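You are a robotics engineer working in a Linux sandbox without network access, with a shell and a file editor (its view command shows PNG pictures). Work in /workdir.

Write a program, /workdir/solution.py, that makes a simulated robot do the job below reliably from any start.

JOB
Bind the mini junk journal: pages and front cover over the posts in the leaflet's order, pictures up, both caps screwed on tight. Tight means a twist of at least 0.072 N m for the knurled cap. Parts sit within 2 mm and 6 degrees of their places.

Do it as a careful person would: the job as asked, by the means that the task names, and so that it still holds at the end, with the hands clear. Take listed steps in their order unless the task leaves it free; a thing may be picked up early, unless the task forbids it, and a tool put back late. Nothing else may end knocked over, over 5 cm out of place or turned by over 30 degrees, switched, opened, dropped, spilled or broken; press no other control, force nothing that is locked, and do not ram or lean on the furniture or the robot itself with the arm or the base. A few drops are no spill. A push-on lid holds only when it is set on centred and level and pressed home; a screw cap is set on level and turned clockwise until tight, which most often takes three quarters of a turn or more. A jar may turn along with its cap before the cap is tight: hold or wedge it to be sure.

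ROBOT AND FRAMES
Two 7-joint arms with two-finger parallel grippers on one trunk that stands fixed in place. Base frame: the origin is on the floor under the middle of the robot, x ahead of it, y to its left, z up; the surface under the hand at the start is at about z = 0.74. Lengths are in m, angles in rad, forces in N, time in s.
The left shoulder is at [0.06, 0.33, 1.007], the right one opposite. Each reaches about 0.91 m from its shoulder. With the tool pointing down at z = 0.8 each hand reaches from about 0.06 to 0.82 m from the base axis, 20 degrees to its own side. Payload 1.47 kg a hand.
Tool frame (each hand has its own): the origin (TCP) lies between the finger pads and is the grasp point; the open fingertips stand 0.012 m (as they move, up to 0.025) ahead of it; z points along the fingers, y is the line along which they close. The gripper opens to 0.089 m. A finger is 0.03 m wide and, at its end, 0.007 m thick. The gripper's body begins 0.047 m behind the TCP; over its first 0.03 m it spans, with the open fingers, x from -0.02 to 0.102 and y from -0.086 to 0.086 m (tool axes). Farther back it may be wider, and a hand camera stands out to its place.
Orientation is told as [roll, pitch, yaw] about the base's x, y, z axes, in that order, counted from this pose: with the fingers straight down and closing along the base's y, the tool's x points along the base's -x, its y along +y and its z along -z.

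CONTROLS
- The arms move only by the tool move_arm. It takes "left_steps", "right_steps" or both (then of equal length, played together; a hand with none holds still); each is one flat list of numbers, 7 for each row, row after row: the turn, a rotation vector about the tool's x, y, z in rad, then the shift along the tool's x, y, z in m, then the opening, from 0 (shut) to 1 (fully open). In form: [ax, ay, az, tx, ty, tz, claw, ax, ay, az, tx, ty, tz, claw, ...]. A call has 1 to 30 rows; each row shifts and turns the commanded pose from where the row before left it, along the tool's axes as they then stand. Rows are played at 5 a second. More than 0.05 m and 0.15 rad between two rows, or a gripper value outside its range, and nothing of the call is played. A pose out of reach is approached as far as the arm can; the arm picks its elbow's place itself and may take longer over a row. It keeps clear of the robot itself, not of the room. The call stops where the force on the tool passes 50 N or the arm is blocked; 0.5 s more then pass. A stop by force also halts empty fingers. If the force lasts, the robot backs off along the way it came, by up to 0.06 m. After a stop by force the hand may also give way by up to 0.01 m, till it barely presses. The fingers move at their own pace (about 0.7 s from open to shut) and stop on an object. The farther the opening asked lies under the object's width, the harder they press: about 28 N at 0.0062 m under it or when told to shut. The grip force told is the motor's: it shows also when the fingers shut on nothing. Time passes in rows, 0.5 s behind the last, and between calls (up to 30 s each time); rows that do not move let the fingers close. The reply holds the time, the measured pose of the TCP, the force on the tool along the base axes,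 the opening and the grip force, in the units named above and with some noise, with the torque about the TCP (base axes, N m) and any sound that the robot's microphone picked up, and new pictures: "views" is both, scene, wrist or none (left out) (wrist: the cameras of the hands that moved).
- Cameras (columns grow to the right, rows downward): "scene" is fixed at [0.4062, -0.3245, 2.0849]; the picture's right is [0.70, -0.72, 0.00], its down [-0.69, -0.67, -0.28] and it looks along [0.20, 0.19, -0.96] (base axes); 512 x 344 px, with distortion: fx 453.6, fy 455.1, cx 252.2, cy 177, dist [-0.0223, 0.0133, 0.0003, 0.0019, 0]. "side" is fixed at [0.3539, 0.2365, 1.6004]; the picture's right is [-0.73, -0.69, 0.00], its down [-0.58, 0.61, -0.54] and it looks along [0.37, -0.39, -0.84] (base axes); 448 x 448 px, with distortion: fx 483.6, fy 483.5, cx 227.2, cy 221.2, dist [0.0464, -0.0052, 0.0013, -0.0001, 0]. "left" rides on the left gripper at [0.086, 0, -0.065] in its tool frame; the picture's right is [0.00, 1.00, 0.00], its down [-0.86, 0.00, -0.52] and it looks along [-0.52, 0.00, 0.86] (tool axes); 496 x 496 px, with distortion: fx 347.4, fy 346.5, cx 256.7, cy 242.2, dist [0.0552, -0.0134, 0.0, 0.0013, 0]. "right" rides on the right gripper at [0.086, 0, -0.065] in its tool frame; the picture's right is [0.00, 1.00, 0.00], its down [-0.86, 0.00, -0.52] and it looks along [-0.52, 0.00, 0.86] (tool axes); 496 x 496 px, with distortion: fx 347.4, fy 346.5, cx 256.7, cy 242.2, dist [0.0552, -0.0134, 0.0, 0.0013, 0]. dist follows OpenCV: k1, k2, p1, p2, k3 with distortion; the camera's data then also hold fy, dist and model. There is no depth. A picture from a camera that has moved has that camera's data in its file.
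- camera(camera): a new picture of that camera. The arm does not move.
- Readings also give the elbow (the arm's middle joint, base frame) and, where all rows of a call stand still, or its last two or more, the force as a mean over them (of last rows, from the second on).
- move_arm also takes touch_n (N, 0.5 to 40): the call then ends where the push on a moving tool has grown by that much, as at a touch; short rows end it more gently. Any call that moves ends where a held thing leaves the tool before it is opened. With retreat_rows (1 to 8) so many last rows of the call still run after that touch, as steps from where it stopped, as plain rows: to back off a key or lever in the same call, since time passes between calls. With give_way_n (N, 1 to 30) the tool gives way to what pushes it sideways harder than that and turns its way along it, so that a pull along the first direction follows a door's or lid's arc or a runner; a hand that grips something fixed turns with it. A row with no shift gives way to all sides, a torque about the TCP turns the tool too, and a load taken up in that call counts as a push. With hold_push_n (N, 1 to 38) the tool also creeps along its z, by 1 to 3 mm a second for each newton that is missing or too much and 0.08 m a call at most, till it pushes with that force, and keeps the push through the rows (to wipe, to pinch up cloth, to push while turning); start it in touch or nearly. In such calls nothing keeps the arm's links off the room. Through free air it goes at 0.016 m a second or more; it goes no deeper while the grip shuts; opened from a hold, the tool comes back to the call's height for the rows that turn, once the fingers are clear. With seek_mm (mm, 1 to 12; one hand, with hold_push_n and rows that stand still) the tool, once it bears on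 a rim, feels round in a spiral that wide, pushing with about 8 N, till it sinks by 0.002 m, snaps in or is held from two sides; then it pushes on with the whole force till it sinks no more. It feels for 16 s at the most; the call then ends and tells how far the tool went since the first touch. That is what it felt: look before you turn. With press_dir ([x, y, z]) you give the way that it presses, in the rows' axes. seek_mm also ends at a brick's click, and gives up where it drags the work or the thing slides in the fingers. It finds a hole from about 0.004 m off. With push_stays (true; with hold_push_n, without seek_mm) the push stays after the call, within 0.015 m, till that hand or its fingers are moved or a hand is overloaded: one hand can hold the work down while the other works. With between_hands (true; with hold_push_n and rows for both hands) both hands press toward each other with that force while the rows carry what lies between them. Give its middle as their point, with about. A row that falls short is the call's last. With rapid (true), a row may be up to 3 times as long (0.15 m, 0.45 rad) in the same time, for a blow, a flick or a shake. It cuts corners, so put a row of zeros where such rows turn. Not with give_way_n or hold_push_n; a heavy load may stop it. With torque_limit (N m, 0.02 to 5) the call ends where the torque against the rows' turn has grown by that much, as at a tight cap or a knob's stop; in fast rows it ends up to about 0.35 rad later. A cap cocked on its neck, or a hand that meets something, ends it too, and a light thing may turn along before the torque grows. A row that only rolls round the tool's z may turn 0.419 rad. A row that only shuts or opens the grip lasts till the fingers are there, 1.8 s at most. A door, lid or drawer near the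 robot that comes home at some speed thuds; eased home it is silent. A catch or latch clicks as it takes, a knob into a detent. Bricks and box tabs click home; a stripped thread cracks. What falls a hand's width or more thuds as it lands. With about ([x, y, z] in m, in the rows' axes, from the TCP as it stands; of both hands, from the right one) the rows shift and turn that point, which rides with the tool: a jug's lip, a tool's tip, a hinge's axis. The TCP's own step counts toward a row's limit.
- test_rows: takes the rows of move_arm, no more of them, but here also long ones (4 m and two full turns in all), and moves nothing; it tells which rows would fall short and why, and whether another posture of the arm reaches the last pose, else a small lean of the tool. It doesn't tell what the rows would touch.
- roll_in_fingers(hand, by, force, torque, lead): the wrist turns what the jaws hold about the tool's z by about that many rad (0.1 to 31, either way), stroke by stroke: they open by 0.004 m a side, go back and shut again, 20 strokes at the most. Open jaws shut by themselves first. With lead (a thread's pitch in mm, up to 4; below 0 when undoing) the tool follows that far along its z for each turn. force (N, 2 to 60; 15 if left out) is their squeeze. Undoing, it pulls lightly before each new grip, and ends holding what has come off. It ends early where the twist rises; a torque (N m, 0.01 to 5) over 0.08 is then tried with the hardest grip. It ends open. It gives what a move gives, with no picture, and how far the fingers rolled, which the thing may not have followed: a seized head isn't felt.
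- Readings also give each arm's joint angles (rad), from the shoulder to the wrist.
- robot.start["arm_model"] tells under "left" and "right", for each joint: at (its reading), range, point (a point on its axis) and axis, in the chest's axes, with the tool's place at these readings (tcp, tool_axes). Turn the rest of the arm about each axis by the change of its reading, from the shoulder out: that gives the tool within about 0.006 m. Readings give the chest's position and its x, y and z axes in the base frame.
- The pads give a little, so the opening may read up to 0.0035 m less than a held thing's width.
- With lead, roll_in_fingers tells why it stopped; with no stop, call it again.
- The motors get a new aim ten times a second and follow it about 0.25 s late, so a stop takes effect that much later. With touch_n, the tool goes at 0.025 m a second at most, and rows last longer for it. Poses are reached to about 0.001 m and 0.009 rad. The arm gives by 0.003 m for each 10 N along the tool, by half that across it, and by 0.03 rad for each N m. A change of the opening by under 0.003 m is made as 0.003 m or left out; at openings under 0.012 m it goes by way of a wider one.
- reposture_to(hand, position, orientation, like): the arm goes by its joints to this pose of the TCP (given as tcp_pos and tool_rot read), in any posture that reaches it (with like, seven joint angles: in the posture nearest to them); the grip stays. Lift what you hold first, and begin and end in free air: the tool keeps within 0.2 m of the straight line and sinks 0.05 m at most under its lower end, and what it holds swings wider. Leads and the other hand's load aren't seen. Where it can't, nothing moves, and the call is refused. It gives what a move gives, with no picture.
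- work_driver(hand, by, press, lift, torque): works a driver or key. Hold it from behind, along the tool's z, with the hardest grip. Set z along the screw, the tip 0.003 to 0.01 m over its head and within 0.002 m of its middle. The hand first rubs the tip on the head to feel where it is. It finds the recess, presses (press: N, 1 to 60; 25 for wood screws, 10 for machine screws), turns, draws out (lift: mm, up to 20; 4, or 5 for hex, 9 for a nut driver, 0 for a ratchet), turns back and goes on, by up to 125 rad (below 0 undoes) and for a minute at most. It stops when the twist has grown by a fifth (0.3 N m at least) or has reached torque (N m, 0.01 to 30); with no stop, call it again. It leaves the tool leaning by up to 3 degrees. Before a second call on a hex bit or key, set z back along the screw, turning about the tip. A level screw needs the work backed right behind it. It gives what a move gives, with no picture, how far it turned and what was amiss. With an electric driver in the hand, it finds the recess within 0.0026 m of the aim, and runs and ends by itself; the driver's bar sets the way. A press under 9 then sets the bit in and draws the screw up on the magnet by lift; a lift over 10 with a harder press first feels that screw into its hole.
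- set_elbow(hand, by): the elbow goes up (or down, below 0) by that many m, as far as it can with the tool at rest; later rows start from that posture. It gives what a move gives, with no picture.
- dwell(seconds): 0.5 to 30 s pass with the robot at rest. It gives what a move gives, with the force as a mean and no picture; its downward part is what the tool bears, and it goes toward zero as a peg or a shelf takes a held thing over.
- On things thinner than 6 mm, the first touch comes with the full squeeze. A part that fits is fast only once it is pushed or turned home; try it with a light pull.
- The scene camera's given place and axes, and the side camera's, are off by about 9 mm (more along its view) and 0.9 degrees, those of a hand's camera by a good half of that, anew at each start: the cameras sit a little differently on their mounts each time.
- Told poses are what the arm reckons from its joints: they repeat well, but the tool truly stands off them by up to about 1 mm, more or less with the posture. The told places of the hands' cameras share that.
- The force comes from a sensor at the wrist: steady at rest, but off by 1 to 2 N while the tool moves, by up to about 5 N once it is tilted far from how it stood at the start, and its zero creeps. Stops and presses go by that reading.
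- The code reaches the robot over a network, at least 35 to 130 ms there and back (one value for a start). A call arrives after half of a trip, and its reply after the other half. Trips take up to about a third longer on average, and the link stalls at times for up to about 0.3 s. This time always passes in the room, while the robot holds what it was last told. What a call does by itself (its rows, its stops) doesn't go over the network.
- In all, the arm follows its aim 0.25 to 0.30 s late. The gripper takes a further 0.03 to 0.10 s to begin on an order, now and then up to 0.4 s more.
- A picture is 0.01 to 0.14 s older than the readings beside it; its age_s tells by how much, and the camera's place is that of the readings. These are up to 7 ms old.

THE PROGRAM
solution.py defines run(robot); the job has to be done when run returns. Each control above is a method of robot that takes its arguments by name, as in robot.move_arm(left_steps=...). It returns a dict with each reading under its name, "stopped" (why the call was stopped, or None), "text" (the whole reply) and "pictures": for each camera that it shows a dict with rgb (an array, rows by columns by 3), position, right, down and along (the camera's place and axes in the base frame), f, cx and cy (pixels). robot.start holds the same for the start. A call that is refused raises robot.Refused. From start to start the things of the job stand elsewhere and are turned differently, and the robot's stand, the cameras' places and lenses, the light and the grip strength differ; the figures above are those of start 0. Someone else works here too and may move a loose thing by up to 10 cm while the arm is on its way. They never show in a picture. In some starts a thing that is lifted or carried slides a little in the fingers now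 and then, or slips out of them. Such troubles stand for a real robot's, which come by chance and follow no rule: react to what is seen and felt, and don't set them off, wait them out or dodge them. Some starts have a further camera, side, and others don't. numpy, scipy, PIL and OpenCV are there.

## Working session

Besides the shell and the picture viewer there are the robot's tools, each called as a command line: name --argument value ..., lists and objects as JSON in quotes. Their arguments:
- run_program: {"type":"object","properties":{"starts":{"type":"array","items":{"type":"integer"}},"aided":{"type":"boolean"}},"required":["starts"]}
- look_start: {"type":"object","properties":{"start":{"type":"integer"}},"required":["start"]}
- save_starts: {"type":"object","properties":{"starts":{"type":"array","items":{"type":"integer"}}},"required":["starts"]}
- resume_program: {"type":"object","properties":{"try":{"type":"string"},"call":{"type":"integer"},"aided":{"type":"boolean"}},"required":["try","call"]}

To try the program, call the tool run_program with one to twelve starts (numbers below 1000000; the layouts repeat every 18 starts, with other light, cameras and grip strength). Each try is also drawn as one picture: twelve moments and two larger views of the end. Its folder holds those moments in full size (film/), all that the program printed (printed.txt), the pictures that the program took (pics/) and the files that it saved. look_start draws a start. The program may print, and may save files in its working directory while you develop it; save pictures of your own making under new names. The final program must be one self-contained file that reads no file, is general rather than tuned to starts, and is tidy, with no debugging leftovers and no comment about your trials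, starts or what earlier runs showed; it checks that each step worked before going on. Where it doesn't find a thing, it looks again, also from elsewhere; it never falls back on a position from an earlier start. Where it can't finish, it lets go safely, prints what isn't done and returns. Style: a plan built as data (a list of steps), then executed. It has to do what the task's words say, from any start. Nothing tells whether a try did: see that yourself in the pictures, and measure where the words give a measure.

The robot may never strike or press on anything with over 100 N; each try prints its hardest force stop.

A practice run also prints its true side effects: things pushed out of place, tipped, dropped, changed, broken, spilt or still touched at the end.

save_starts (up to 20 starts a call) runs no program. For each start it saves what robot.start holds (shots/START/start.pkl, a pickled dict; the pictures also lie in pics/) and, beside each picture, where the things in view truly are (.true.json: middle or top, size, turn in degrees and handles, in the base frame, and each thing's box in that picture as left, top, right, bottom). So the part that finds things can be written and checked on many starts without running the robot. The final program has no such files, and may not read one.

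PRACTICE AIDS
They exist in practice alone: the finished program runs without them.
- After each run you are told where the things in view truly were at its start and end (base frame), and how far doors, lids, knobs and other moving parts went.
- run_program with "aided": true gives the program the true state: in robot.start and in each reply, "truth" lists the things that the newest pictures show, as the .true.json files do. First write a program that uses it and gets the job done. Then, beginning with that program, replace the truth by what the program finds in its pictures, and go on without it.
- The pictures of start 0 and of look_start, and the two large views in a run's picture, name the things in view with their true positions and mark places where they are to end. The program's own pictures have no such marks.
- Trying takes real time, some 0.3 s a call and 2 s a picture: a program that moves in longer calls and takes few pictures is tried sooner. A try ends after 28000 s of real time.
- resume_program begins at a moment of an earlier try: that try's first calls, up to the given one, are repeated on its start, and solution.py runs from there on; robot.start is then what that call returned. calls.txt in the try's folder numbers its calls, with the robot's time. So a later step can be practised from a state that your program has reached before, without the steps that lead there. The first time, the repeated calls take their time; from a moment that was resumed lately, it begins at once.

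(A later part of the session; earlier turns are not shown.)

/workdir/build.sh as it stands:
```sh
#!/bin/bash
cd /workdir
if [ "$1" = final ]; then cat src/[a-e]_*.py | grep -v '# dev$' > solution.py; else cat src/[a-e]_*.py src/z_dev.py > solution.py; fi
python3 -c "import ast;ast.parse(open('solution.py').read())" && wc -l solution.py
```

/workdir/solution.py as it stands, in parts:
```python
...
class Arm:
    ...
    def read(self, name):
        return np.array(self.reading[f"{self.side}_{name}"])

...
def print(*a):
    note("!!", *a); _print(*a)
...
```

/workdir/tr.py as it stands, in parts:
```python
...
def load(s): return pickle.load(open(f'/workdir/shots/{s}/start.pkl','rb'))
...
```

```bash
cd /workdir && head -c 1500 runs/037_start311/calls.txt; echo; grep -il "crack\|thud\|click\|sound" runs/037_start3*/calls.txt; grep -ih "crack\|thud\|click\|sound" runs/037_start3*/calls.txt | head; cat src/z_dev.py; for d in runs/037_start3*; do echo -n "$d: "; grep -B1 "^tight after" $d/notes.txt | cut -c1-90 | tr '\n' '|'; echo; done
```

```text
1 3.1 s reposture_to
2 7.0 s reposture_to
3 8.4 s move_arm
4 11.3 s reposture_to
5 13.5 s move_arm
6 15.3 s move_arm
7 16.7 s move_arm
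8 18.1 s move_arm
9 19.5 s move_arm
10 21.2 s move_arm
11 22.7 s move_arm
12 25.2 s move_arm
13 26.7 s move_arm
14 30.6 s move_arm
15 32.1 s move_arm
16 34.7 s move_arm
17 36.1 s move_arm
18 38.4 s move_arm
19 39.8 s move_arm
20 40.9 s move_arm
21 43.5 s reposture_to
22 45.7 s reposture_to
23 47.1 s move_arm
24 49.5 s reposture_to
25 50.9 s move_arm
26 52.7 s move_arm
27 54.1 s move_arm
28 55.6 s move_arm
29 57.0 s move_arm
30 58.6 s move_arm
31 60.0 s move_arm
32 62.6 s move_arm
33 64.1 s move_arm
34 68.3 s move_arm
35 69.7 s move_arm
36 72.3 s move_arm
37 73.7 s move_arm
38 76.1 s move_arm
39 77.5 s move_arm
40 78.8 s move_arm
41 81.3 s reposture_to
42 84.3 s reposture_to
43 85.7 s move_arm
44 87.9 s reposture_to
45 89.3 s move_arm
46 92.0 s move_arm
47 93.5 s move_arm
48 96.4 s reposture_to
49 97.8 s move_arm
50 99.4 s reposture_to
51 102.4 s reposture_to
52 104.6 s move_arm
53 116.2 s reposture_to
54 118.2 s reposture_to
55 119.2 s move_arm
56 120.8 s move_arm
57 123.6 s move_arm
58 124.7 s reposture_to
59 125.5 s move_arm
60 126.5 s move_arm
61 128.9 s move_arm
62 130.3 s move_arm
63 131.5 s move_arm
64 134.5 s move_arm
65 135.7 s move_arm
66 136.9 s move_arm
67 138.1 s move_arm
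68 140.0 s move_arm
69 141.4 s move_arm
70 142.6 s move_arm
71 143.8 s move_arm
72 146.1 s reposture_to
73 148.1 s reposture_to
74 148.9 s move_arm
75 150.5 s mov

# dev only
import pickle as _pk, traceback as _tb
_NOTES, _LOG, _N = [], [], [0, 0.0]
def _fmt(a):
    if isinstance(a, np.ndarray) and a.shape == (4, 4):
        return "<%.4f %.4f %.4f %.1f>" % (*a[:3, 3], np.degrees(yaw_of(a)))
    if isinstance(a, (list, np.ndarray)) and np.ndim(a):
        return "[" + " ".join(_fmt(v) for v in a) + "]"
    if isinstance(a, (float, np.floating, np.ndarray)):
        return "%.4f" % a if abs(a) < 0.1 else "%.3f" % a if abs(a) < 1 else "%.1f" % a
    return str(a)
def note(*a):
    _NOTES.append("%d %.0fs " % tuple(_N) + " ".join(_fmt(v) for v in a))
_print = print
def print(*a):
    note("!!", *a); _print(*a)
class _Spy:
    def __init__(s, r): s.r = r; s.start = r.start; s.Refused = r.Refused
    def __getattr__(s, k):
        def f(**kw):
            out = getattr(s.r, k)(**kw); _N[0] += 1; _N[1] = out.get("time", 0)
            if out.get("stopped") and "as much as was asked" not in out["stopped"]: note("STOP", out["stopped"][:150])
            _LOG.append((_N[0], k, {a: b for a, b in kw.items() if not a.endswith("steps")}, {a: b for a, b in out.items() if a != "text"}))
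            return out
        return f
_run = run
_B = []
_init = Binder.__init__
def _init2(s, r): _init(s, r); _B.append(s)
Binder.__init__ = _init2
def run(robot):
    try:
        _run(_Spy(robot))
    except Exception:
        note(_tb.format_exc()); _print(_tb.format_exc()[-400:])
    finally:
        open("notes.txt", "w").write("\n".join(_NOTES) + "\n")
        _pk.dump({"log": _LOG, "mounts": {a.side: a.mount for a in _B[0].arms}, "start": {k: v for k, v in robot.start.items() if k != "pictures"}}, open("log.pkl", "wb"))
runs/037_start300: 
runs/037_start301: 
runs/037_start302: 
runs/037_start303: 
runs/037_start304: 
runs/037_start305: 
runs/037_start306: 
runs/037_start307: 
runs/037_start308: 
runs/037_start309: 
runs/037_start310: 
runs/037_start311: 
```

```bash
cd /workdir && ./build.sh final && awk 'length > 120 {print FILENAME": "FNR": "length}' solution.py; grep -n "note(\|# dev\|open(\|pickle\|truth" solution.py; python3 - <<'E'
import ast,re
src=open('solution.py').read(); t=ast.parse(src)
names=set()
for n in ast.walk(t):
    if isinstance(n,(ast.FunctionDef,ast.ClassDef)): names.add(n.name)
for n in t.body:
    if isinstance(n,ast.Assign):
        for x in ast.walk(n.targets[0]):
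            if isinstance(x,ast.Name): names.add(x.id)
    if isinstance(n,(ast.Import,ast.ImportFrom)):
        for a in n.names: names.add(a.asname or a.name)
for n in ast.walk(t):
    if isinstance(n,ast.Attribute) and isinstance(n.ctx,ast.Store): names.add(n.attr)
print([n for n in names if len(re.findall(r'\b'+n+r'\b',src))<2])
# unused locals
for f in ast.walk(t):
    if isinstance(f,ast.FunctionDef):
        st={x.id for x in ast.walk(f) if isinstance(x,ast.Name) and isinstance(x.ctx,ast.Store)}|{a.arg for a in f.args.args}
        ld={x.id for x in ast.walk(f) if isinstance(x,ast.Name) and isinstance(x.ctx,ast.Load)}
        u=st-ld-{'_','self'}
        if u: print(f.name,u)
E
grep -n "#" solution.py | grep -v "# ---" | cut -c1-170
```

```text
1671 solution.py
solution.py: 1019: 125
solution.py: 1135: 128
solution.py: 1211: 147
[]
19:BOARD_HEIGHT, RISER_HEIGHT = 0.007, 0.018               # of the drying boards
20:HOLES = np.array([[-0.019, 0.03], [-0.019, -0.03]])     # also the posts, in a sheet's frame
22:BAND_EDGE = -0.011                                      # the back cover's spine band ends here
23:LABEL = (0.008, 0.002)                                  # the middle of the front cover's label
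24:POST_TIPS = np.c_[HOLES, [0.021, 0.021]]                # in the back cover's frame
25:POST_PROFILE = [(0.0024, -0.006), (0.0024, -0.0007), (0.0017, 0.0)]     # radius, height over tip
27:CAP_WIDTH = 0.0128                                      # and as high; its frame lies in its middle
28:THREAD_TRAVEL, THREAD_TURN = 0.0027, 24.0               # from setting a cap on to its seat
31:# log(red / green) and log(blue / green), with the table top as white
39:DEFLECTION = 0.008          # how far a gripped thing may pull the tool off its aim
53:LEVEL = 0.07                # the most tilt of a sheet that lies flat
54:GRIP_DEPTH = 0.007          # how far the fingers reach below a sheet that lies on risers
55:CAP_GRIP_HEIGHT = 0.0017    # how far they stay above what a cap stands on
58:SIDE_PLAY = 0.011           # how much wider than a thing the fingers open
59:TIPPING_LEAN = 1.0          # a fallen cap is taken from above, and set down at this lean
60:TIPPING_HOLD = (0.0, 0.009)                             # lean, and how far the pads stand off the cap
63:DRAWING_TORQUE = 0.11       # N m; a cap is drawn up with this twist ...
64:PROOF_TORQUE = 0.082        # ... and must then stand this one (tight is 0.072)
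67:TIPPING_AREA = np.array([(x, y, 0.0) if x > -0.05 else (x, 2 * y, 0.026)        # under the leaning hand
71:# turn from the arm's bearing, lean, distance, and offset of the point that is looked at
75:OVERHEAD_VIEWS = [(0.2, 0), (0.4, 0), (0.6, 0), (0.8, 0), (0.8, 0.3), (0.9, 0.5)]       # lean and slant
92:    home: np.ndarray = None         # where it lay at first
119:    attitude: str = "upright"       # or "lying", "upside down", "askew"
489:LYING = (0.02, 0.02, 0.02, 0.002, 0.002, 0.2)       # level, at any height
490:ON_LEVEL = (0.02, 0.02, 1e-5, 1e-4, 1e-4, 0.2)      # level, at a known height
491:SLIDING = (0.002, 0.002, 1e-5, 1e-4, 1e-4, 1e-4)    # only shifted a little on its level
492:LOOSE = (0.02, 0.02, 0.02, 0.15, 0.15, 0.2)         # may also be tilted
800:        self.refused = []       # poses to which it found no way
950:        self.taken = None       # the arm that holds something, and the pose where it took it
1563:        downward = -UP - 0.3 * pose[:3, 2] * (1, 1, 0)       # so that the leaning finger does not shove
```

```bash
cd /workdir && for d in runs/037_start3*; do echo -n "${d#runs/037_start}: "; grep -B1 " tight after" $d/notes.txt | grep -v '^--' | cut -d' ' -f3-8 | tr '\n' '|'; echo; done; python3 - <<'E'
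import pickle,glob,collections
for d in sorted(glob.glob('runs/037_start3*')):
    L=pickle.load(open(d+'/log.pkl','rb'))['log']
    keys=collections.Counter(k for _,_,_,o in L for k in o)
    extra={k:v for k,v in keys.items() if v<len(L)}
    import numpy as np
    fmax=max(max(np.linalg.norm(o['left_force']),np.linalg.norm(o['right_force'])) for _,_,_,o in L)
    print(d[-3:],extra,'max force %.1f'%fmax)
print([k for k in L[0][3]])
E
```

```text
300: stroke 0.0820 0.0070 True 0.0300 [1.3|tight after 25.7|stroke 0.0820 0.143 True -0.0400 [1.0|tight after 25.5|
301: stroke 0.0820 0.0190 True -0.0300 [0.700|tight after 25.5|stroke 0.0820 0.0580 True -0.0200 [0.500|tight after 26.1|
302: stroke 0.0820 0.0420 True -0.0300 [0.500|tight after 25.8|stroke 0.0820 0.0820 True 0.0300 [0.400|tight after 25.4|
303: stroke 0.0820 0.0230 True -0.0400 [1.4|tight after 25.3|stroke 0.0820 0.0270 True -0.0500 [0.300|tight after 25.6|
304: stroke 0.0820 0.0230 True -0.0600 [1.0|tight after 25.1|stroke 0.0820 0.0060 True -0.0400 [0.500|tight after 25.0|
305: stroke 0.0820 0.0070 True -0.0200 [1.4|tight after 24.8|stroke 0.0820 0.0060 True -0.0200 [1.7|tight after 24.9|
306: stroke 0.0820 0.0400 True -0.0400 [0.400|tight after 25.0|stroke 0.0820 0.127 True -0.0500 [0.500|tight after 25.4|
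307: stroke 0.0820 0.0120 True -0.0400 [1.0|tight after 24.8|stroke 0.0820 0.0070 True -0.0300 [0.100|tight after 25.0|
308: stroke 0.0820 0.0230 True -0.0300 [1.4|tight after 26.9|stroke 0.0820 0.0350 True -0.0200 [0.600|tight after 26.1|
309: stroke 0.0820 0.0070 True 0.0200 [1.5|tight after 25.1|stroke 0.0820 0.0180 True -0.0400 [0.800|tight after 25.2|
310: stroke 0.0820 0.0250 True -0.0400 [0.300|tight after 25.5|stroke 0.0820 0.0140 True -0.0300 [0.300|tight after 25.3|
311: stroke 0.0820 0.0070 True -0.0100 [1.0|tight after 26.0|stroke 0.0820 0.0040 True -0.0100 [1.9|tight after 26.8|
300 {'left_mean force': 169, 'right_mean force': 169, "right joints allow a turn about the tool's z of": 334, "left joints allow a turn about the tool's z of": 57, 'stopped in row 5 (right hand)': 1, 'stopped in row 4 (left hand)': 1, 'stopped in row 6 (right hand)': 2, 'stopped in row 5 (left hand)': 2, 'left_still pressing with': 138, 'stopped in row 4 (right hand)': 2, 'stopped in row 23 (right hand)': 1, 'stopped in row 25 (right hand)': 1, 'stopped in row 2 (right hand)': 1, 'stopped in row 14 (right hand)': 1, 'stopped in row 19 (right hand)': 1} max force 13.2
301 {'left_mean force': 184, 'right_mean force': 184, "right joints allow a turn about the tool's z of": 346, "left joints allow a turn about the tool's z of": 94, 'stopped in row 4 (left hand)': 1, 'stopped in row 6 (right hand)': 4, 'stopped in row 5 (left hand)': 2, 'left_still pressing with': 138, 'stopped in row 3 (right hand)': 3, 'stopped in row 19 (right hand)': 1, 'stopped in row 22 (right hand)': 1, 'stopped in row 4 (right hand)': 1} max force 11.7
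302 {'left_mean force': 168, 'right_mean force': 168, "right joints allow a turn about the tool's z of": 283, "left joints allow a turn about the tool's z of": 104, 'stopped in row 6 (right hand)': 2, 'stopped in row 6 (left hand)': 1, 'stopped in row 5 (left hand)': 2, 'left_still pressing with': 138, 'stopped in row 4 (right hand)': 3, 'stopped in row 26 (right hand)': 1, 'stopped in row 3 (right hand)': 1, 'stopped in row 18 (right hand)': 1, 'stopped in row 16 (right hand)': 1} max force 17.1
303 {'left_mean force': 169, 'right_mean force': 169, "right joints allow a turn about the tool's z of": 336, "left joints allow a turn about the tool's z of": 52, 'stopped in row 6 (right hand)': 3, 'stopped in row 5 (left hand)': 2, 'left_still pressing with': 138, 'stopped in row 4 (right hand)': 2, 'stopped in row 17 (right hand)': 1, 'stopped in row 19 (right hand)': 1, 'stopped in row 3 (right hand)': 2, 'stopped in row 13 (right hand)': 1} max force 11.5
304 {'left_mean force': 171, 'right_mean force': 171, "right joints allow a turn about the tool's z of": 316, "left joints allow a turn about the tool's z of": 86, 'stopped in row 6 (right hand)': 1, 'stopped in row 5 (left hand)': 2, 'left_still pressing with': 138, 'stopped in row 4 (right hand)': 2, 'stopped in row 18 (right hand)': 1, 'stopped in row 10 (right hand)': 1, 'stopped in row 3 (right hand)': 2, 'stopped in row 25 (right hand)': 1, 'stopped in row 2 (right hand)': 1} max force 11.6
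305 {'left_mean force': 174, 'right_mean force': 174, "right joints allow a turn about the tool's z of": 368, "left joints allow a turn about the tool's z of": 50, 'stopped in row 5 (right hand)': 1, 'stopped in row 6 (right hand)': 2, 'stopped in row 4 (right hand)': 3, 'stopped in row 5 (left hand)': 2, 'left_still pressing with': 138, 'stopped in row 3 (right hand)': 3, 'stopped in row 18 (right hand)': 1, 'stopped in row 2 (right hand)': 2, 'stopped in row 21 (right hand)': 1} max force 11.4
306 {'left_mean force': 174, 'right_mean force': 174, "right joints allow a turn about the tool's z of": 314, "left joints allow a turn about the tool's z of": 88, 'stopped in row 4 (right hand)': 1, 'stopped in row 5 (left hand)': 2, 'stopped in row 6 (right hand)': 3, 'stopped in row 3 (left hand)': 1, 'left_still pressing with': 138, 'stopped in row 3 (right hand)': 2, 'stopped in row 15 (right hand)': 1, 'stopped in row 14 (right hand)': 1, 'stopped in row 6 (left hand)': 1, 'stopped in row 5 (right hand)': 1, 'stopped in row 23 (right hand)': 1} max force 13.1
307 {'left_mean force': 168, 'right_mean force': 168, "right joints allow a turn about the tool's z of": 318, "left joints allow a turn about the tool's z of": 69, 'stopped in row 4 (right hand)': 2, 'stopped in row 6 (right hand)': 2, 'stopped in row 5 (left hand)': 2, 'left_still pressing with': 138, 'stopped in row 3 (right hand)': 3, 'stopped in row 21 (right hand)': 1, 'stopped in row 2 (right hand)': 2, 'stopped in row 19 (right hand)': 1} max force 14.7
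308 {'left_mean force': 180, 'right_mean force': 180, "right joints allow a turn about the tool's z of": 388, "left joints allow a turn about the tool's z of": 35, 'stopped in row 5 (right hand)': 2, 'stopped in row 4 (right hand)': 2, 'stopped in row 6 (right hand)': 2, 'stopped in row 5 (left hand)': 2, 'left_still pressing with': 154, 'stopped in row 3 (right hand)': 3, 'stopped in row 16 (right hand)': 1, 'stopped in row 18 (right hand)': 1, 'stopped in row 11 (right hand)': 1, 'stopped in row 2 (right hand)': 1, 'stopped in row 25 (right hand)': 1, 'stopped in row 26 (right hand)': 1} max force 11.3
309 {'left_mean force': 169, 'right_mean force': 169, "right joints allow a turn about the tool's z of": 354, "left joints allow a turn about the tool's z of": 35, 'stopped in row 4 (right hand)': 2, 'stopped in row 6 (right hand)': 2, 'stopped in row 5 (left hand)': 2, 'left_still pressing with': 138, 'stopped in row 3 (right hand)': 2, 'stopped in row 19 (right hand)': 1, 'stopped in row 15 (right hand)': 2, 'stopped in row 13 (right hand)': 1, 'stopped in row 2 (right hand)': 1} max force 15.6
310 {'left_mean force': 170, 'right_mean force': 170, "right joints allow a turn about the tool's z of": 354, "left joints allow a turn about the tool's z of": 36, 'stopped in row 6 (right hand)': 2, 'left_still pressing with': 138, 'stopped in row 3 (right hand)': 3, 'stopped in row 12 (right hand)': 1, 'stopped in row 5 (left hand)': 1, 'stopped in row 4 (right hand)': 2} max force 11.4
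311 {'left_mean force': 180, 'right_mean force': 180, "right joints allow a turn about the tool's z of": 193, "left joints allow a turn about the tool's z of": 227, 'stopped in row 5 (right hand)': 3, 'stopped in row 4 (left hand)': 2, 'stopped in row 4 (right hand)': 2, 'stopped in row 6 (right hand)': 2, 'right_still pressing with': 154, 'stopped in row 2 (left hand)': 3, 'stopped in row 3 (left hand)': 2, 'stopped in row 24 (left hand)': 1} max force 11.3
['stopped', 'time', 'left_tcp_pos', 'left_tool_rot', 'left_force', 'left_moment', 'left_grip_width', 'left_grasp_force', 'left_joint angles', 'left_elbow', 'right_tcp_pos', 'right_tool_rot', 'right_force', 'right_moment', 'right_grip_width', 'right_grasp_force', 'right_joint angles', 'right_elbow', 'chest position', 'chest axes', 'pictures']
```

```bash
cd /workdir && for s in 300 306 310 305; do echo == $s; grep -B6 " tight after" runs/037_start$s/notes.txt | cut -c1-130; done; python3 - <<'E'
import pickle
L=pickle.load(open('runs/037_start300/log.pkl','rb'))['log']
for n,k,a,o in L:
    if o['stopped'] and 'torque' in o['stopped']: print(n,a,o['stopped'][:200],o['right_moment'])
E
```

```text
== 300
297 574s STOP stopped in row 23 (right hand): the torque grew by the amount asked; the commanded pose is now the measured one
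297 574s stroke 0.110 0.624 True 0.0300 [1.4 0.400 -0.100] 25.2 [0.0542 -0.120 -0.0000]
301 589s STOP stopped in row 25 (right hand): the torque grew by the amount asked; the commanded pose is now the measured one
301 589s stroke 0.110 0.687 True -0.0400 [0.900 0.600 -0.200] 25.1 [-0.0479 0.140 0.0000]
305 594s STOP stopped in row 2 (right hand): the torque grew by the amount asked; the commanded pose is now the measured one
305 594s stroke 0.0820 0.0070 True 0.0300 [1.3 0.400 -0.200] 25.1 [0.0761 0.145 -0.0000]
307 597s tight after 25.7
--
428 866s STOP stopped in row 14 (right hand): the torque grew by the amount asked; the commanded pose is now the measured one
428 866s stroke 0.110 0.372 True -0.0400 [2.0 0.300 0.100] 24.8 [0.0712 0.192 0.0000]
432 877s STOP stopped in row 19 (right hand): the torque grew by the amount asked; the commanded pose is now the measured one
432 877s stroke 0.110 0.511 True -0.0400 [1.2 0.700 0.0000] 25.0 [0.0106 0.0211 0.0000]
436 885s STOP stopped in row 6 (right hand): the torque grew by the amount asked; the commanded pose is now the measured one
436 885s stroke 0.0820 0.143 True -0.0400 [1.0 0.600 0.0000] 25.1 [0.0553 -0.0895 0.0000]
438 888s tight after 25.5
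== 306
305 564s STOP stopped in row 15 (right hand): the torque grew by the amount asked; the commanded pose is now the measured one
305 564s stroke 0.110 0.408 True -0.0300 [0.500 -0.800 -0.100] 27.6 [0.115 -0.106 0.0000]
309 574s STOP stopped in row 14 (right hand): the torque grew by the amount asked; the commanded pose is now the measured one
309 574s stroke 0.110 0.377 True -0.0300 [0.600 -0.600 0.100] 27.9 [0.0075 0.0470 -0.0000]
313 579s STOP stopped in row 3 (right hand): the torque grew by the amount asked; the commanded pose is now the measured one
313 579s stroke 0.0820 0.0400 True -0.0400 [0.400 -0.300 -0.200] 27.7 [0.0787 0.0235 0.0000]
315 582s tight after 25.0
--
439 855s STOP stopped in row 23 (right hand): the torque grew by the amount asked; the commanded pose is now the measured one
439 855s stroke 0.110 0.650 True -0.0300 [0.900 -0.700 -0.100] 27.5 [0.172 0.0834 0.0000]
443 862s STOP stopped in row 6 (right hand): the torque grew by the amount asked; the commanded pose is now the measured one
443 862s stroke 0.110 0.117 True -0.0400 [1.5 -0.500 0.100] 27.8 [-0.0639 0.0917 0.0000]
447 868s STOP stopped in row 6 (right hand): the torque grew by the amount asked; the commanded pose is now the measured one
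447 868s stroke 0.0820 0.127 True -0.0500 [0.500 -0.400 0.0000] 27.7 [0.143 -0.104 -0.0000]
449 870s tight after 25.4
== 310
290 536s stroke 0.0500 0.278 True -0.0300 [1.4 0.0000 0.100] 22.7 [-0.176 0.125 0.0000]
294 550s stroke 0.110 0.803 False 0.0600 [-2.0 -0.800 0.500] 23.1 [-0.0382 0.138 0.0000]
298 560s STOP stopped in row 12 (right hand): the torque grew by the amount asked; the commanded pose is now the measured one
298 560s stroke 0.110 0.339 True -0.0300 [0.900 -0.300 0.100] 22.8 [0.156 -0.0312 0.0000]
302 566s STOP stopped in row 3 (right hand): the torque grew by the amount asked; the commanded pose is now the measured one
302 566s stroke 0.0820 0.0250 True -0.0400 [0.300 0.100 0.0000] 22.9 [-0.0721 -0.141 0.0000]
304 568s tight after 25.5
--
421 827s stroke 0.0500 0.389 True -0.0400 [0.900 -0.800 0.100] 23.2 [-0.0228 0.158 0.0000]
425 842s stroke 0.110 0.796 False 0.0400 [0.100 -0.800 -0.200] 22.9 [-0.0364 0.0038 0.0000]
429 849s STOP stopped in row 4 (right hand): the torque grew by the amount asked; the commanded pose is now the measured one
429 849s stroke 0.110 0.0890 True -0.0200 [0.100 -0.100 -0.200] 22.4 [-0.0432 0.0019 0.0000]
433 854s STOP stopped in row 3 (right hand): the torque grew by the amount asked; the commanded pose is now the measured one
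433 854s stroke 0.0820 0.0140 True -0.0300 [0.300 -0.600 0.100] 22.8 [0.0784 -0.0490 -0.0000]
435 856s tight after 25.3
== 305
324 594s STOP stopped in row 18 (right hand): the torque grew by the amount asked; the commanded pose is now the measured one
324 594s stroke 0.110 0.484 True -0.0200 [0.900 0.600 -0.300] 28.1 [-0.0906 -0.110 0.0000]
328 600s STOP stopped in row 3 (right hand): the torque grew by the amount asked; the commanded pose is now the measured one
328 600s stroke 0.110 0.0410 True -0.0100 [0.800 0.700 -0.200] 27.7 [0.0047 -0.230 0.0000]
332 605s STOP stopped in row 2 (right hand): the torque grew by the amount asked; the commanded pose is now the measured one
332 605s stroke 0.0820 0.0070 True -0.0200 [1.4 0.700 -0.100] 28.3 [-0.123 -0.140 -0.0000]
334 607s tight after 24.8
--
455 867s STOP stopped in row 21 (right hand): the torque grew by the amount asked; the commanded pose is now the measured one
455 867s stroke 0.110 0.570 True -0.0200 [1.1 0.100 -0.200] 27.5 [0.0134 -0.131 0.0000]
459 873s STOP stopped in row 3 (right hand): the torque grew by the amount asked; the commanded pose is now the measured one
459 873s stroke 0.110 0.0300 True -0.0100 [1.3 0.400 0.200] 27.9 [0.207 0.110 -0.0000]
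463 878s STOP stopped in row 2 (right hand): the torque grew by the amount asked; the commanded pose is now the measured one
463 878s stroke 0.0820 0.0060 True -0.0200 [1.7 0.400 0.0000] 27.6 [0.0533 -0.0451 0.0000]
465 880s tight after 24.9
293 {'torque_limit': 0.05} stopped in row 4 (right hand): the torque grew by the amount asked; the commanded pose is now the measured one [-0.09, -0.02, -0.04]
297 {'torque_limit': 0.11} stopped in row 23 (right hand): the torque grew by the amount asked; the commanded pose is now the measured one [-0.06, 0.01, 0.03]
301 {'torque_limit': 0.11} stopped in row 25 (right hand): the torque grew by the amount asked; the commanded pose is now the measured one [-0.08, -0.01, -0.04]
305 {'torque_limit': 0.082} stopped in row 2 (right hand): the torque grew by the amount asked; the commanded pose is now the measured one [-0.07, -0.04, 0.03]
424 {'torque_limit': 0.05} stopped in row 4 (right hand): the torque grew by the amount asked; the commanded pose is now the measured one [-0.11, 0.0, -0.04]
428 {'torque_limit': 0.11} stopped in row 14 (right hand): the torque grew by the amount asked; the commanded pose is now the measured one [-0.11, -0.01, -0.04]
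432 {'torque_limit': 0.11} stopped in row 19 (right hand): the torque grew by the amount asked; the commanded pose is now the measured one [-0.11, 0.02, -0.04]
436 {'torque_limit': 0.082} stopped in row 6 (right hand): the torque grew by the amount asked; the commanded pose is now the measured one [-0.08, -0.01, -0.04]
```

```bash
cd /workdir && cp solution.py sol_final_037.py && cat > twist_probe.py <<'E'
import numpy as np
def run(robot):
    def mom(n=4):
        v=[]
        for _ in range(n):
            r=robot.dwell(seconds=0.5); v.append(r['right_moment'][2])
        return np.mean(v), r
    m0,r=mom(8); print('open zero %.3f'%m0, r['left_force'], r['right_grip_width'])
    robot.move_arm(right_steps=[0,0,0,0,0,0,0.0]*3)
    m,r=mom(8); y0=r['right_tool_rot'][2]; print('shut %.3f'%(m-m0), r['right_grip_width'], r['right_grasp_force'])
    out=[]
    for k in range(16):
        robot.move_arm(right_steps=[0,0,0.02,0,0,0,0.0])
        m,r=mom(); out.append('%.2f:%.3f'%(y0-r['right_tool_rot'][2],m-m0))
    print(' '.join(out))
    robot.move_arm(right_steps=[0,0,0,0,0,0,0.27]*3)
    m,r=mom(8); print('open again %.3f'%(m-m0))
E
cp twist_probe.py solution.py
```

```text
(no output)
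```

resume_program --try "037_start300" --call 438

```text
start 300: the program ran to its end; ended at 1004 s after 106 calls; force stops 0; side effects: journal front is still touched; picture: runs/038_start300/film.png
truly, at the start (base frame, m): back cover middle [0.653, -0.075, 0.752], turned 81.0 degrees; blue journal page middle [0.623, -0.368, 0.759], turned -66.0 degrees; yellow journal page middle [0.685, 0.042, 0.759], turned -64.0 degrees; green journal page middle [0.661, -0.455, 0.759], turned -66.0 degrees; pink journal page middle [0.6, 0.213, 0.759], turned -64.0 degrees; purple journal page middle [0.585, -0.281, 0.759], turned -66.0 degrees; front cover middle [0.646, 0.129, 0.759], turned -64.0 degrees; knurled cap middle [0.747, -0.074, 0.747], turned -123.0 degrees; knurled cap middle [0.758, -0.231, 0.747], turned -56.0 degrees; drying board middle [0.646, 0.129, 0.749], turned -64.0 degrees; drying board middle [0.626, -0.366, 0.749], turned -66.0 degrees
truly, at the end (base frame, m): back cover middle [0.683, -0.092, 0.752], turned 80.0 degrees; blue journal page middle [0.687, -0.092, 0.744], turned 80.0 degrees; yellow journal page middle [0.687, -0.092, 0.746], turned 80.0 degrees; green journal page middle [0.686, -0.092, 0.748], turned 80.0 degrees; pink journal page middle [0.687, -0.092, 0.75], turned 80.0 degrees; purple journal page middle [0.687, -0.092, 0.752], turned 80.0 degrees; front cover middle [0.683, -0.092, 0.754], turned 80.0 degrees; knurled cap middle [0.65, -0.105, 0.762], turned 65.0 degrees; knurled cap middle [0.709, -0.116, 0.762], turned -14.0 degrees; drying board middle [0.646, 0.129, 0.749], turned -64.0 degrees; drying board middle [0.626, -0.366, 0.749], turned -66.0 degrees; leaflet middle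 [0.976, -0.016, 0.873], turned -107.0 degrees
open zero -0.010 [-0.7, 0.1, 10.7] 0.024
shut -0.009 0.0128 25.4
0.01:0.018 0.04:0.035 0.06:0.020 0.08:0.030 0.09:0.025 0.12:0.033 0.14:0.033 0.16:0.015 0.17:0.028 0.20:0.030 0.22:0.033 0.23:0.048 0.26:0.040 0.28:0.020 0.30:0.028 0.31:0.028
open again 0.000
```

resume_program --try "037_start306" --call 449

```text
start 306: the program ran to its end; ended at 981 s after 106 calls; force stops 0; side effects: journal front is still touched; picture: runs/039_start306/film.png
truly, at the start (base frame, m): back cover middle [0.683, -0.174, 0.752], turned -20.0 degrees; blue journal page middle [0.733, -0.403, 0.759], turned -97.0 degrees; yellow journal page middle [0.747, -0.015, 0.759], turned -62.0 degrees; green journal page middle [0.722, -0.498, 0.759], turned -97.0 degrees; pink journal page middle [0.658, 0.152, 0.759], turned -62.0 degrees; purple journal page middle [0.745, -0.309, 0.759], turned -97.0 degrees; front cover middle [0.706, 0.07, 0.759], turned -62.0 degrees; knurled cap middle [0.861, 0.005, 0.747], turned -170.0 degrees; knurled cap middle [0.754, -0.213, 0.747], turned -10.0 degrees
truly, at the end (base frame, m): back cover middle [0.669, -0.138, 0.752], turned 88.0 degrees; blue journal page middle [0.673, -0.138, 0.744], turned 88.0 degrees; yellow journal page middle [0.673, -0.138, 0.746], turned 89.0 degrees; green journal page middle [0.673, -0.138, 0.748], turned 89.0 degrees; pink journal page middle [0.673, -0.138, 0.75], turned 88.0 degrees; purple journal page middle [0.673, -0.138, 0.752], turned 89.0 degrees; front cover middle [0.669, -0.138, 0.754], turned 89.0 degrees; knurled cap middle [0.699, -0.158, 0.762], turned -176.0 degrees; knurled cap middle [0.639, -0.156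, 0.762], turned -138.0 degrees; drying board middle [0.706, 0.07, 0.749], turned -62.0 degrees; drying board middle [0.737, -0.404, 0.749], turned -97.0 degrees; leaflet middle [1.055, -0.073, 0.873], turned -82.0 degrees
open zero -0.010 [1.0, -1.1, 9.9] 0.024
shut -0.005 0.0128 27.8
0.02:0.018 0.03:0.013 0.05:0.018 0.07:0.028 0.09:0.022 0.12:0.020 0.13:0.013 0.15:0.022 0.17:0.020 0.19:0.015 0.22:0.018 0.24:0.022 0.25:0.020 0.28:0.022 0.30:0.015 0.32:0.022
open again -0.010
```

```bash
cd /workdir && ls runs | sed 's/_start.*//' | sort | uniq -c | tr '\n' ' '; echo; for d in runs/00[1-9]*; do echo "$d $(wc -l < $d/printed.txt) $(grep -ci 'torque\|moment\|stroke' $d/printed.txt)"; done; python3 -c "
import json,glob
f=sorted(glob.glob('shots/0/pics/*scene*.true.json'))[0]
d=json.load(open(f)); print(str(d)[:700])"
```

```text
      1 002       1 004       1 005       1 006       1 007      12 008       1 009       1 010       1 011       1 012       1 013       1 014       4 015       1 016       1 017       3 018       8 019       1 020       1 021       1 022       1 023       1 024       1 025      12 026       1 032       8 033       6 034       8 035       8 036      12 037       1 038       1 039 
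runs/002_start0 34 2
runs/004_start0 87 2
runs/005_start0 21 0
runs/006_start0 44 3
runs/007_start0 58 0
runs/008_start1 0 0
runs/008_start13 1 0
runs/008_start14 1 0
runs/008_start17 0 0
runs/008_start18 0 0
runs/008_start2 0 0
runs/008_start3 0 0
runs/008_start4 0 0
runs/008_start5 1 0
runs/008_start6 1 0
runs/008_start7 0 0
runs/008_start8 0 0
runs/009_start1 1 0
{'time_s': 0.0, 'things': [{'name': 'back cover', 'centre': [0.683, -0.174, 0.752], 'size': [0.056, 0.096, 0.024], 'yaw': -20.0, 'tilt': 0, 'foot_top_z': [0.74, 0.764], 'box': [270, 189, 298, 222]}, {'name': 'blue journal page', 'centre': [0.733, -0.403, 0.759], 'size': [0.054, 0.101, 0.002], 'yaw': -97.0, 'tilt': 0, 'foot_top_z': [0.758, 0.76], 'box': [337, 228, 374, 265]}, {'name': 'yellow journal page', 'centre': [0.747, -0.015, 0.759], 'size': [0.054, 0.101, 0.002], 'yaw': -62.0, 'tilt': 0, 'foot_top_z': [0.758, 0.76], 'box': [250, 140, 274, 173]}, {'name': 'green journal page', 'centre': [0.722, -0.498, 0.759], 'size': [0.054, 0.101, 0.002], 'yaw': -97.0, 'tilt': 0, 'foot_top_z': [0.758
```

```bash
cd /workdir && cut -c1-200 runs/006_start0/printed.txt | head -50; echo ......; cut -c1-160 runs/007_start0/printed.txt | head -60
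```

```text
ik [ 0.13  0.6   0.    1.61 -0.    0.93 -0.37] 5.092442483388735e-16
rp t 3.2 p [0.66, -0.2503, 0.8293] err [ 0.  -0.3 -0.7] [ 1.  3. -0.] F [-0.1, 0.2, 0.0] M [-0.03, -0.01, 0.0] w 0.0888 0.0 q [ 0.14  0.6  -0.01  1.61  0.    0.93 -0.37]
servo [0. 0. 0.] 1 [ 0.2 -0.3  0. ] [0. 0. 1.]
servo [0. 0. 0.] 3 [ 0.2 -0.2  0. ] [0. 0. 1.]
servo [10.  0.  0.] 1 [-0.1 -0.4  0. ] [1. 3. 1.]
servo [0. 0. 0.] 1 [-0.1 -0.3  0.2] [0. 0. 1.]
servo [-10.   0.   0.] 1 [ 0.3 -0.2  0.1] [0. 0. 1.]
servo [10.  0.  0.] 5 [-0.1 -0.2 -0.2] [1. 3. 1.]
servo [-10.   0.   0.] 5 [ 0.2 -0.3 -0.3] [0. 0. 1.]
servo [1. 0. 0.] 1 [ 0.   0.4 -0.3] [0. 0. 1.]
servo [1. 0. 0.] 1 [-0.2 -0.4 -0.5] [0. 0. 1.]
servo [-0.5  0.   0. ] 1 [ 0.3 -0.4 -0.5] [0. 0. 1.]
servo [-0.5  0.   0. ] 1 [ 0.8 -0.4 -0.5] [0. 0. 1.]
servo [0.  0.5 0. ] 1 [-0.1 -0.2 -0.3] [0. 0. 1.]
servo [0.  0.5 0. ] 1 [-0.1 -0.7 -0.2] [0. 0. 1.]
servo [ 0. -1.  0.] 1 [-0.1  0.2 -0.3] [0. 0. 1.]
servo [  0.   0. -10.] 5 [ 0.2  0.1 -0.7] [1. 3. 1.]
servo [  0.   0. -10.] 5 [-0.2 -0.2 -0.1] [1. 3. 1.]
servo [ 0.  0. 20.] 1 [-0.6 -0.3 -0.7] [-1.  2.  1.]
servo [0. 0. 0.] 5 [ 0.3 -0.1  0. ] [0. 0. 1.]
servo [ 0. 30.  0.] 1 [ 0.5 -1.1  0.3] [0. 0. 1.]
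servo [0. 0. 0.] 1 [-0.2 -0.3  0.1] [0. 0. 1.]
servo [  0. -30.   0.] 1 [-0.2 -0.8  0.1] [0. 0. 1.]
servo [0. 0. 0.] 1 [-0.2  0.2  0.2] [0. 0. 1.]
pre t 29.1 p [0.7536, -0.2136, 0.7682] err [-0.5 -0.5  0.5] [-2.  3. -2.] F [0.1, -0.4, 0.0] M [0.06, 0.02, 0.0] w 0.0304 0.0 q [ 0.2   1.11 -0.08  0.9   0.08  1.14  0.14]
grip t 30.5 p [0.755, -0.213, 0.7682] err [0.9 0.1 0.5] [-5. -2.  0.] F [-0.2, -0.4, 2.2] M [0.0, 0.0, 0.0] w 0.0128 16.0 q [ 0.21  1.11 -0.08  0.9   0.08  1.13  0.14]
lift t 32.1 p [0.7538, -0.2131, 0.807] err [-0.3  0.  -0.7] [ 3.  2. -1.] F [0.0, -0.1, 0.0] M [0.02, 0.0, 0.0] w 0.0128 15.6 q [ 0.2   1.05 -0.08  0.89  0.08  1.2   0.14]
over t 36.8 p [0.6558, -0.1965, 0.7935] err [ 0.5 -0.1 -0.2] [0. 2. 5.] F [0.1, 0.0, -0.2] M [0.0, 0.01, 0.01] w 0.0128 15.2 q [ 0.05  0.69  0.21  1.6  -0.17  0.88 -1.18]
   STOP stopped in row 9 (right hand): the force on the tool changed by as much as was asked; the commanded pose now lies on the row's line, as far along as the tool got
on t 39.3 p [0.6559, -0.1963, 0.7872] err [0.6 0.1 8.5] [0. 2. 3.] F [0.3, 0.1, 0.5] M [0.0, 0.0, -0.01] w 0.0128 15.9 q [ 0.05  0.7   0.21  1.6  -0.18  0.86 -1.18]
roll t 57.3 p [0.6563, -0.1958, 0.787] err [1.  0.6 8.3] [   -0.     6. -2860.] F [0.3, -0.1, 0.0] M [0.02, 0.04, 0.0] w 0.02 0.1 q [ 0.46  0.71 -0.3   1.6   0.26  0.87  1.42]
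{'stopped': None, 'fingers rolled': 6.004, 'strokes': 3}
[('back cover', [0.621, -0.194, 0.752], 118.0, 0), ('knurled cap', [0.861, 0.005, 0.747], -170.0, 0), ('knurled cap', [0.657, -0.197, 0.765], 92.0, 0)]
roll t 85.4 p [0.6549, -0.1973, 0.7871] err [-1.4 -1.5  0.1] [  1.  -4. 279.] F [0.3, 0.2, -0.1] M [-0.04, 0.05, 0.0] w 0.02 0.0 q [ 0.4   0.69 -0.22  1.61  0.19  0.86  1.18]
{'stopped': None, 'fingers rolled': 6.004, 'strokes': 4}
[('back cover', [0.664, -0.232, 0.752], -133.0, 0), ('knurled cap', [0.861, 0.005, 0.747], -170.0, 0), ('knurled cap', [0.656, -0.198, 0.765], 109.0, 0)]
roll t 113.0 p [0.6544, -0.1969, 0.7874] err [-0.5  0.4  0.3] [  5.  -2. 278.] F [0.1, 0.0, -0.2] M [-0.01, 0.02, -0.01] w 0.02 0.2 q [ 0.33  0.68 -0.14  1.62  0.13  0.85  0.94]
{'stopped': None, 'fingers rolled': 6.004, 'strokes': 4}
[('back cover', [0.661, -0.162, 0.752], 23.0, 0), ('knurled cap', [0.861, 0.005, 0.747], -170.0, 0), ('knurled cap', [0.655, -0.197, 0.765], 126.0, 0)]
pre t 124.8 p [0.6606, -0.1627, 0.7605] err [-0.4 -0.7 -1.1] [ 2. -4.  1.] F [-0.1, 0.2, -0.1] M [-0.02, -0.01, -0.01] w 0.0664 0.0 q [-0.    0.81  0.35  1.53 -0.33  0.86 -1.51]
grip t 126.2 p [0.6613, -0.1619, 0.7621] err [0.3 0.1 0.5] [ 2.  3. -2.] F [-0.1, 0.1, -0.3] M [-0.01, -0.04, -0.01] w 0.056 17.8 q [ 0.    0.81  0.35  1.52 -0.33  0.87 -1.51]
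lift t 127.1 p [0.6613, -0.1624, 0.7716] err [ 0.3 -0.4  0. ] [ 2.  3. -2.] F [0.1, 0.1, -0.5] M [-0.02, 0.02, -0.01] w 0.056 18.8 q [-0.    0.79  0.35  1.52 -0.32  0.89 -1.51]
   STOP stopped in row 7 (right hand): the force on the tool changed by as much as was asked; the commanded pose now lies on the row's line, as far along as the tool got
down t 132.7 p [0.6005, -0.2001, 0.7616] err [ 0.5 -0.1  5. ] [-4. -0.  2.] F [0.1, 0.1, -0.3] M [-0.01, -0.02, -0.01] w 0.056 18.3 q [ 0.26  0.57 -0.02  1.88  0.01  0.69  0.23]
......
ik [ 0.07 -0.1   0.    2.3  -0.03  0.64  0.09] 6.108819480646048e-16
try 0 0 [ 0.1  0.3 -0.1] [-0.2 -0.3  8.5] [0.1, -0.4, 0.2]
try 1 0 [ 1.2 -0.4  0.3] [ 1.2 -0.2  8.5] [-0.1, 0.0, -0.1]
try 0 0 [ 0.3 -0.2 -0.3] [ 0.1 -0.5  8.1] [0.0, -0.1, 0.1]
   STOP stopped in row 4 (right hand): the force on the tool changed by as much as 
try -1 0 [-1.1  0.1  0.1] [-1.   0.1  2.1] [0.0, -0.2, -0.2]
try 0 0 [ 0.3 -0.1 -0.1] [0.2 0.  7.5] [0.2, -0.3, 0.0]
try 0 1 [-0.   1.1 -0.4] [-0.   0.9  8.4] [0.0, -0.2, 0.0]
try 0 0 [ 0.5  0.  -0.1] [0.2 0.  8.2] [0.2, -0.2, 0.1]
try 0 -1 [-0.2 -1.3  0. ] [ 0.7 -1.   8.2] [0.0, -0.2, 0.0]
try 0 0 [ 0.1 -0.5  0.5] [-0.1 -0.5  8.4] [0.3, 0.1, -0.1]
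   STOP stopped in row 6 (right hand): the force on the tool changed by as much as 
try 1.6 0 [ 2.  -0.5  0.4] [2.2 0.2 1.8] [0.1, -0.2, 0.6]
try 0 0 [ 0.   0.1 -0.1] [-0.7  0.   8.1] [0.2, 0.0, 0.2]
try -1.6 0 [-1.4  0.6  0. ] [-1.7  0.4  7.9] [0.3, -0.1, 0.1]
   STOP stopped in row 6 (right hand): the force on the tool changed by as much as 
try 0 0 [-0.3 -0.2  0. ] [-0.1  0.3  1.9] [0.5, 0.0, 0.6]
   STOP stopped in row 6 (right hand): the force on the tool changed by as much as 
try 0 1.6 [ 0.3  1.7 -0.5] [-0.1  1.3  2. ] [0.4, 0.2, 0.6]
   STOP stopped in row 6 (right hand): the force on the tool changed by as much as 
try 0 0 [0.5 0.6 0.1] [0.7 0.9 1.9] [0.4, 0.0, 0.6]
   STOP stopped in row 6 (right hand): the force on the tool changed by as much as 
try 0 -1.6 [-0.1 -2.5  0.3] [ 0.1 -2.1  1.6] [0.6, -0.2, 0.7]
   STOP stopped in row 7 (right hand): the force on the tool changed by as much as 
try 0 0 [-0.6 -0.7  0. ] [-1.   0.4  3.2] [0.2, -0.1, 0.5]
   STOP stopped in row 7 (right hand): the force on the tool changed by as much as 
try 2.3 0 [ 3.1 -0.3 -0.1] [ 3.4 -0.3  1.8] [0.1, 0.1, 0.7]
try 0 0 [-0.6 -0.2 -0.5] [-0.7 -0.1  8.1] [0.3, -0.1, -0.1]
   STOP stopped in row 6 (right hand): the force on the tool changed by as much as 
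try 0 2.3 [0.6 2.1 0.1] [0.5 2.7 1.7] [0.2, -0.1, 0.8]
   STOP stopped in row 8 (right hand): the force on the tool changed by as much as 
try 0 0 [-0.  -0.4 -0.1] [-0.3 -0.1  3.5] [0.4, 0.0, -0.1]
   STOP stopped in row 18 (right hand): the force on the tool changed by as much as
table t 107.5 p [0.6006, -0.3005, 0.7621] err [ 0.6 -0.5  4.9] [ 2. -4.  4.] F [0.1, 0.0, 0.0] M [-0.02, 0.03, -0.01] w 0.0544 18.4
pre 0 0.06 0 0 t 113.8 p [0.6002, -0.3008, 0.7619] err [ 0.2  0.2 -0. ] [ 2. -3. -0.] F [0.1, 0.0, -0.1] M [0.0, 0.02, -0.01] w 0.0596 0.0
  grip t 115.9 p [0.6012, -0.3005, 0.7639] err [1.2 0.5 2. ] [-2.  1.  4.] F [0.0, 0.5, 3.1] M [-0.1, 0.02, -0.01] w 0.0504 0.2
    0.05 [([0.597, -0.303, 0.741], -90.0, 0)]
   STOP stopped in row 6 (right hand): the force on the tool changed by as much as 
pre 0 0.06 0 -0.001 t 124.3 p [0.6003, -0.3027, 0.7607] err [ 0.3  0.3 -0.2] [ 0.  0. -7.] F [0.0, 0.1, 0.0] M [-0.03, 0.01, -0.01] w 0.0592 0.1
  grip t 126.4 p [0.6014, -0.3029, 0.7636] err [1.3 0.  2.7] [ 2. -3. -5.] F [0.4, 0.2, 4.3] M [-0.16, 0.04, -0.01] w 0.05 0.5
    0.0496 [([0.596, -0.306, 0.741], -90.0, 0)]
   STOP stopped in row 5 (right hand): the force on the tool changed by as much as 
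pre 0 0.06 4 0 t 136.1 p [0.5991, -0.3061, 0.7616] err [ 0.1 -0.1 -0.3] [-0.  2.  2.] F [-0.3, 0.0, -0.2] M [0.0, -0.03, -0.01] w 0.0616 0.0
  grip t 137.9 p [0.5997, -0.3059, 0.7643] err [0.7 0.1 2.4] [-5. -5.  3.] F [-0.3, 0.4, 3.1] M [0.07, 0.04, 0.0] w 0.05 0.2
    0.0496 [([0.596, -0.306, 0.741], -90.0, 0)]
   STOP stopped in row 6 (right hand): the force on the tool changed by as much as 
pre 0.4 0.06 0 0 t 146.7 p [0.6047, -0.3061, 0.766] err [ 0.4 -0.1 -0.1] [-4.  0. -3.] F [-0.3, 0.7, 0.0] M [-0.08, -0.04, -0.07] w 0.0616 0.1
  grip t 148.4 p [0.6048, -0.306, 0.7662] err [0.4 0.  0.2] [-1. -1. -2.] F [-0.5, 0.9, 2.3] M [-0.06, -0.06, -0.07] w 0.0544 17.6
    0.0544 [([0.596, -0.306, 0.751], -90.0, 0)]
   STOP stopped in row 7 (right hand): the force on the tool changed by as much as 
pre 0.4 0.06 0 -0.001 t 157.2 p [0.6047, -0.3062, 0.765] err [ 0.4 -0.2 -0.1] [ 3.  5. -2.] F [-0.1, 0.9, 0.1] M [-0.11, -0.03, -0.06] w 0.0592 0.0
  grip t 159.2 p [0.6048, -0.306, 0.7662] err [0.4 0.  1.2] [1. 3. 5.] F [-0.6, 0.8, 2.5] M [-0.13, -0.02, -0.11] w 0.0544 16.6
    0.0544 [([0.596, -0.306, 0.75], -89.0, 0)]
   STOP stopped in row 7 (right hand): the force on the tool changed by as much as 
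pre 0.4 0.06 4 0 t 167.7 p [0.6036, -0.3061, 0.7661] err [ 0.3 -0.2  0. ] [-5. -3. -4.] F [-0.3, 1.1, 0.0] M [-0.12, -0.04, -0.09] w 0.0592 0.1
  grip t 169.8 p [0.604, -0.3061, 0.766] err [ 0.7 -0.2 -0.1] [-1. -2. -4.] F [-1.2, 0.9, 3.2] M [-0.16, -0.01, -0.09] w 0.0544 19.3
    0.0544 [([0.596, -0.306, 0.749], -89.0, 0)]
   STOP stopped in row 6 (right hand): the force on the tool changed by as much as 
```

```bash
cd /workdir && for r in 009_start1 010* 011* 012* 013* 014* 016* 017*; do for d in runs/$r; do echo "== $d $(ls $d | tr '\n' ' ') $(wc -l < $d/printed.txt)"; done; done 2>/dev/null; grep -l "torque_limit" runs/0[01]*/solution.py | sed 's/_start.*//' | sort -u | tr '\n' ' '
```

```text
== runs/009_start1 calls.txt film film.png log.pkl notes.txt pics printed.txt solution.py  1
== runs/010_start1 calls.txt film film.png log.pkl notes.txt pics printed.txt solution.py  0
== runs/011_start1 calls.txt film film.png log.pkl notes.txt pics printed.txt solution.py  0
== runs/012_start1 calls.txt film film.png log.pkl notes.txt pics printed.txt solution.py  0
== runs/013_start1 calls.txt film film.png log.pkl notes.txt pics printed.txt solution.py  0
== runs/014_start1 calls.txt film film.png log.pkl notes.txt pics printed.txt solution.py  0
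== runs/016_start0 calls.txt film film.png log.pkl notes.txt pics printed.txt solution.py  0
== runs/017_start0 calls.txt film film.png log.pkl notes.txt printed.txt solution.py  6
runs/014 runs/015 runs/016 runs/017 runs/018 runs/019 
```

```bash
cd /workdir && cat > twist_probe.py <<'E'
import numpy as np
def run(robot):
    def truth(r):
        t=r['truth']; t=t['things'] if isinstance(t,dict) and 'things' in t else t
        tcp=np.array(r['right_tcp_pos'])
        caps=[x for x in t if x['name']=='knurled cap']
        c=min(caps,key=lambda x:np.linalg.norm(np.array(x['centre'])-tcp))
        f=[x for x in t if x['name']=='front cover'][0]
        return c['yaw'],f['yaw'],c['centre'][2]
    r=robot.move_arm(right_steps=[0,0,0,0,0,0,0.27],views='wrist')
    c0,f0,z=truth(r); print('start',c0,f0,z)
    last=c0-f0; total=0
    for L in (0.05,0.06,0.07,0.08,0.09,0.10,0.11,0.12,0.14):
        out=[]
        for k in range(4):
            r=robot.move_arm(right_steps=[0,0,0,0,0,0,0.0]*3); y0=r['right_tool_rot'][2]
            r=robot.move_arm(right_steps=[0,0,0.03,0,0,0,0.0]*14,torque_limit=L)
            turned=(y0-r['right_tool_rot'][2]+np.pi)%(2*np.pi)-np.pi; st=r['stopped'] is not None; m=r['right_moment'][2]
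            robot.move_arm(right_steps=[0,0,0,0,0,0,0.27]*3)
            r=robot.move_arm(right_steps=[0,0,-turned/4,0,0,0,0.27]*4,views='wrist')
            c,f,z=truth(r); d=(last-(c-f)+180)%360-180; last=c-f; total+=d
            out.append('fing %2.0f%s cap %2.0f (sum %3.0f) f%.0f m%.2f'%(np.degrees(turned),'S' if st else ' ',d,total,f,m))
            if 'heard' in r['text'] or 'crack' in r['text']: print(r['text'])
        print(L,' | '.join(out))
E
cp twist_probe.py solution.py; sed -n 422,428p runs/037_start300/calls.txt; grep -n "^42[0-9] " runs/037_start300/notes.txt | cut -c1-100
```

```text
422 852.7 s move_arm
423 854.1 s move_arm
424 855.9 s move_arm
425 857.4 s move_arm
426 859.0 s move_arm
427 860.5 s move_arm
428 865.9 s move_arm
156:420 847s stroke 0.0500 2.0 False -0.0100 [2.1 -1.3 0.0000] 24.9 [0.0349 -0.131 0.0000]
157:424 856s STOP stopped in row 4 (right hand): the torque grew by the amount asked; the commanded 
158:424 856s stroke 0.0500 0.468 True -0.0400 [1.7 0.800 0.0000] 24.3 [0.142 0.0343 0.0000]
159:428 866s STOP stopped in row 14 (right hand): the torque grew by the amount asked; the commanded
160:428 866s stroke 0.110 0.372 True -0.0400 [2.0 0.300 0.100] 24.8 [0.0712 0.192 0.0000]
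```

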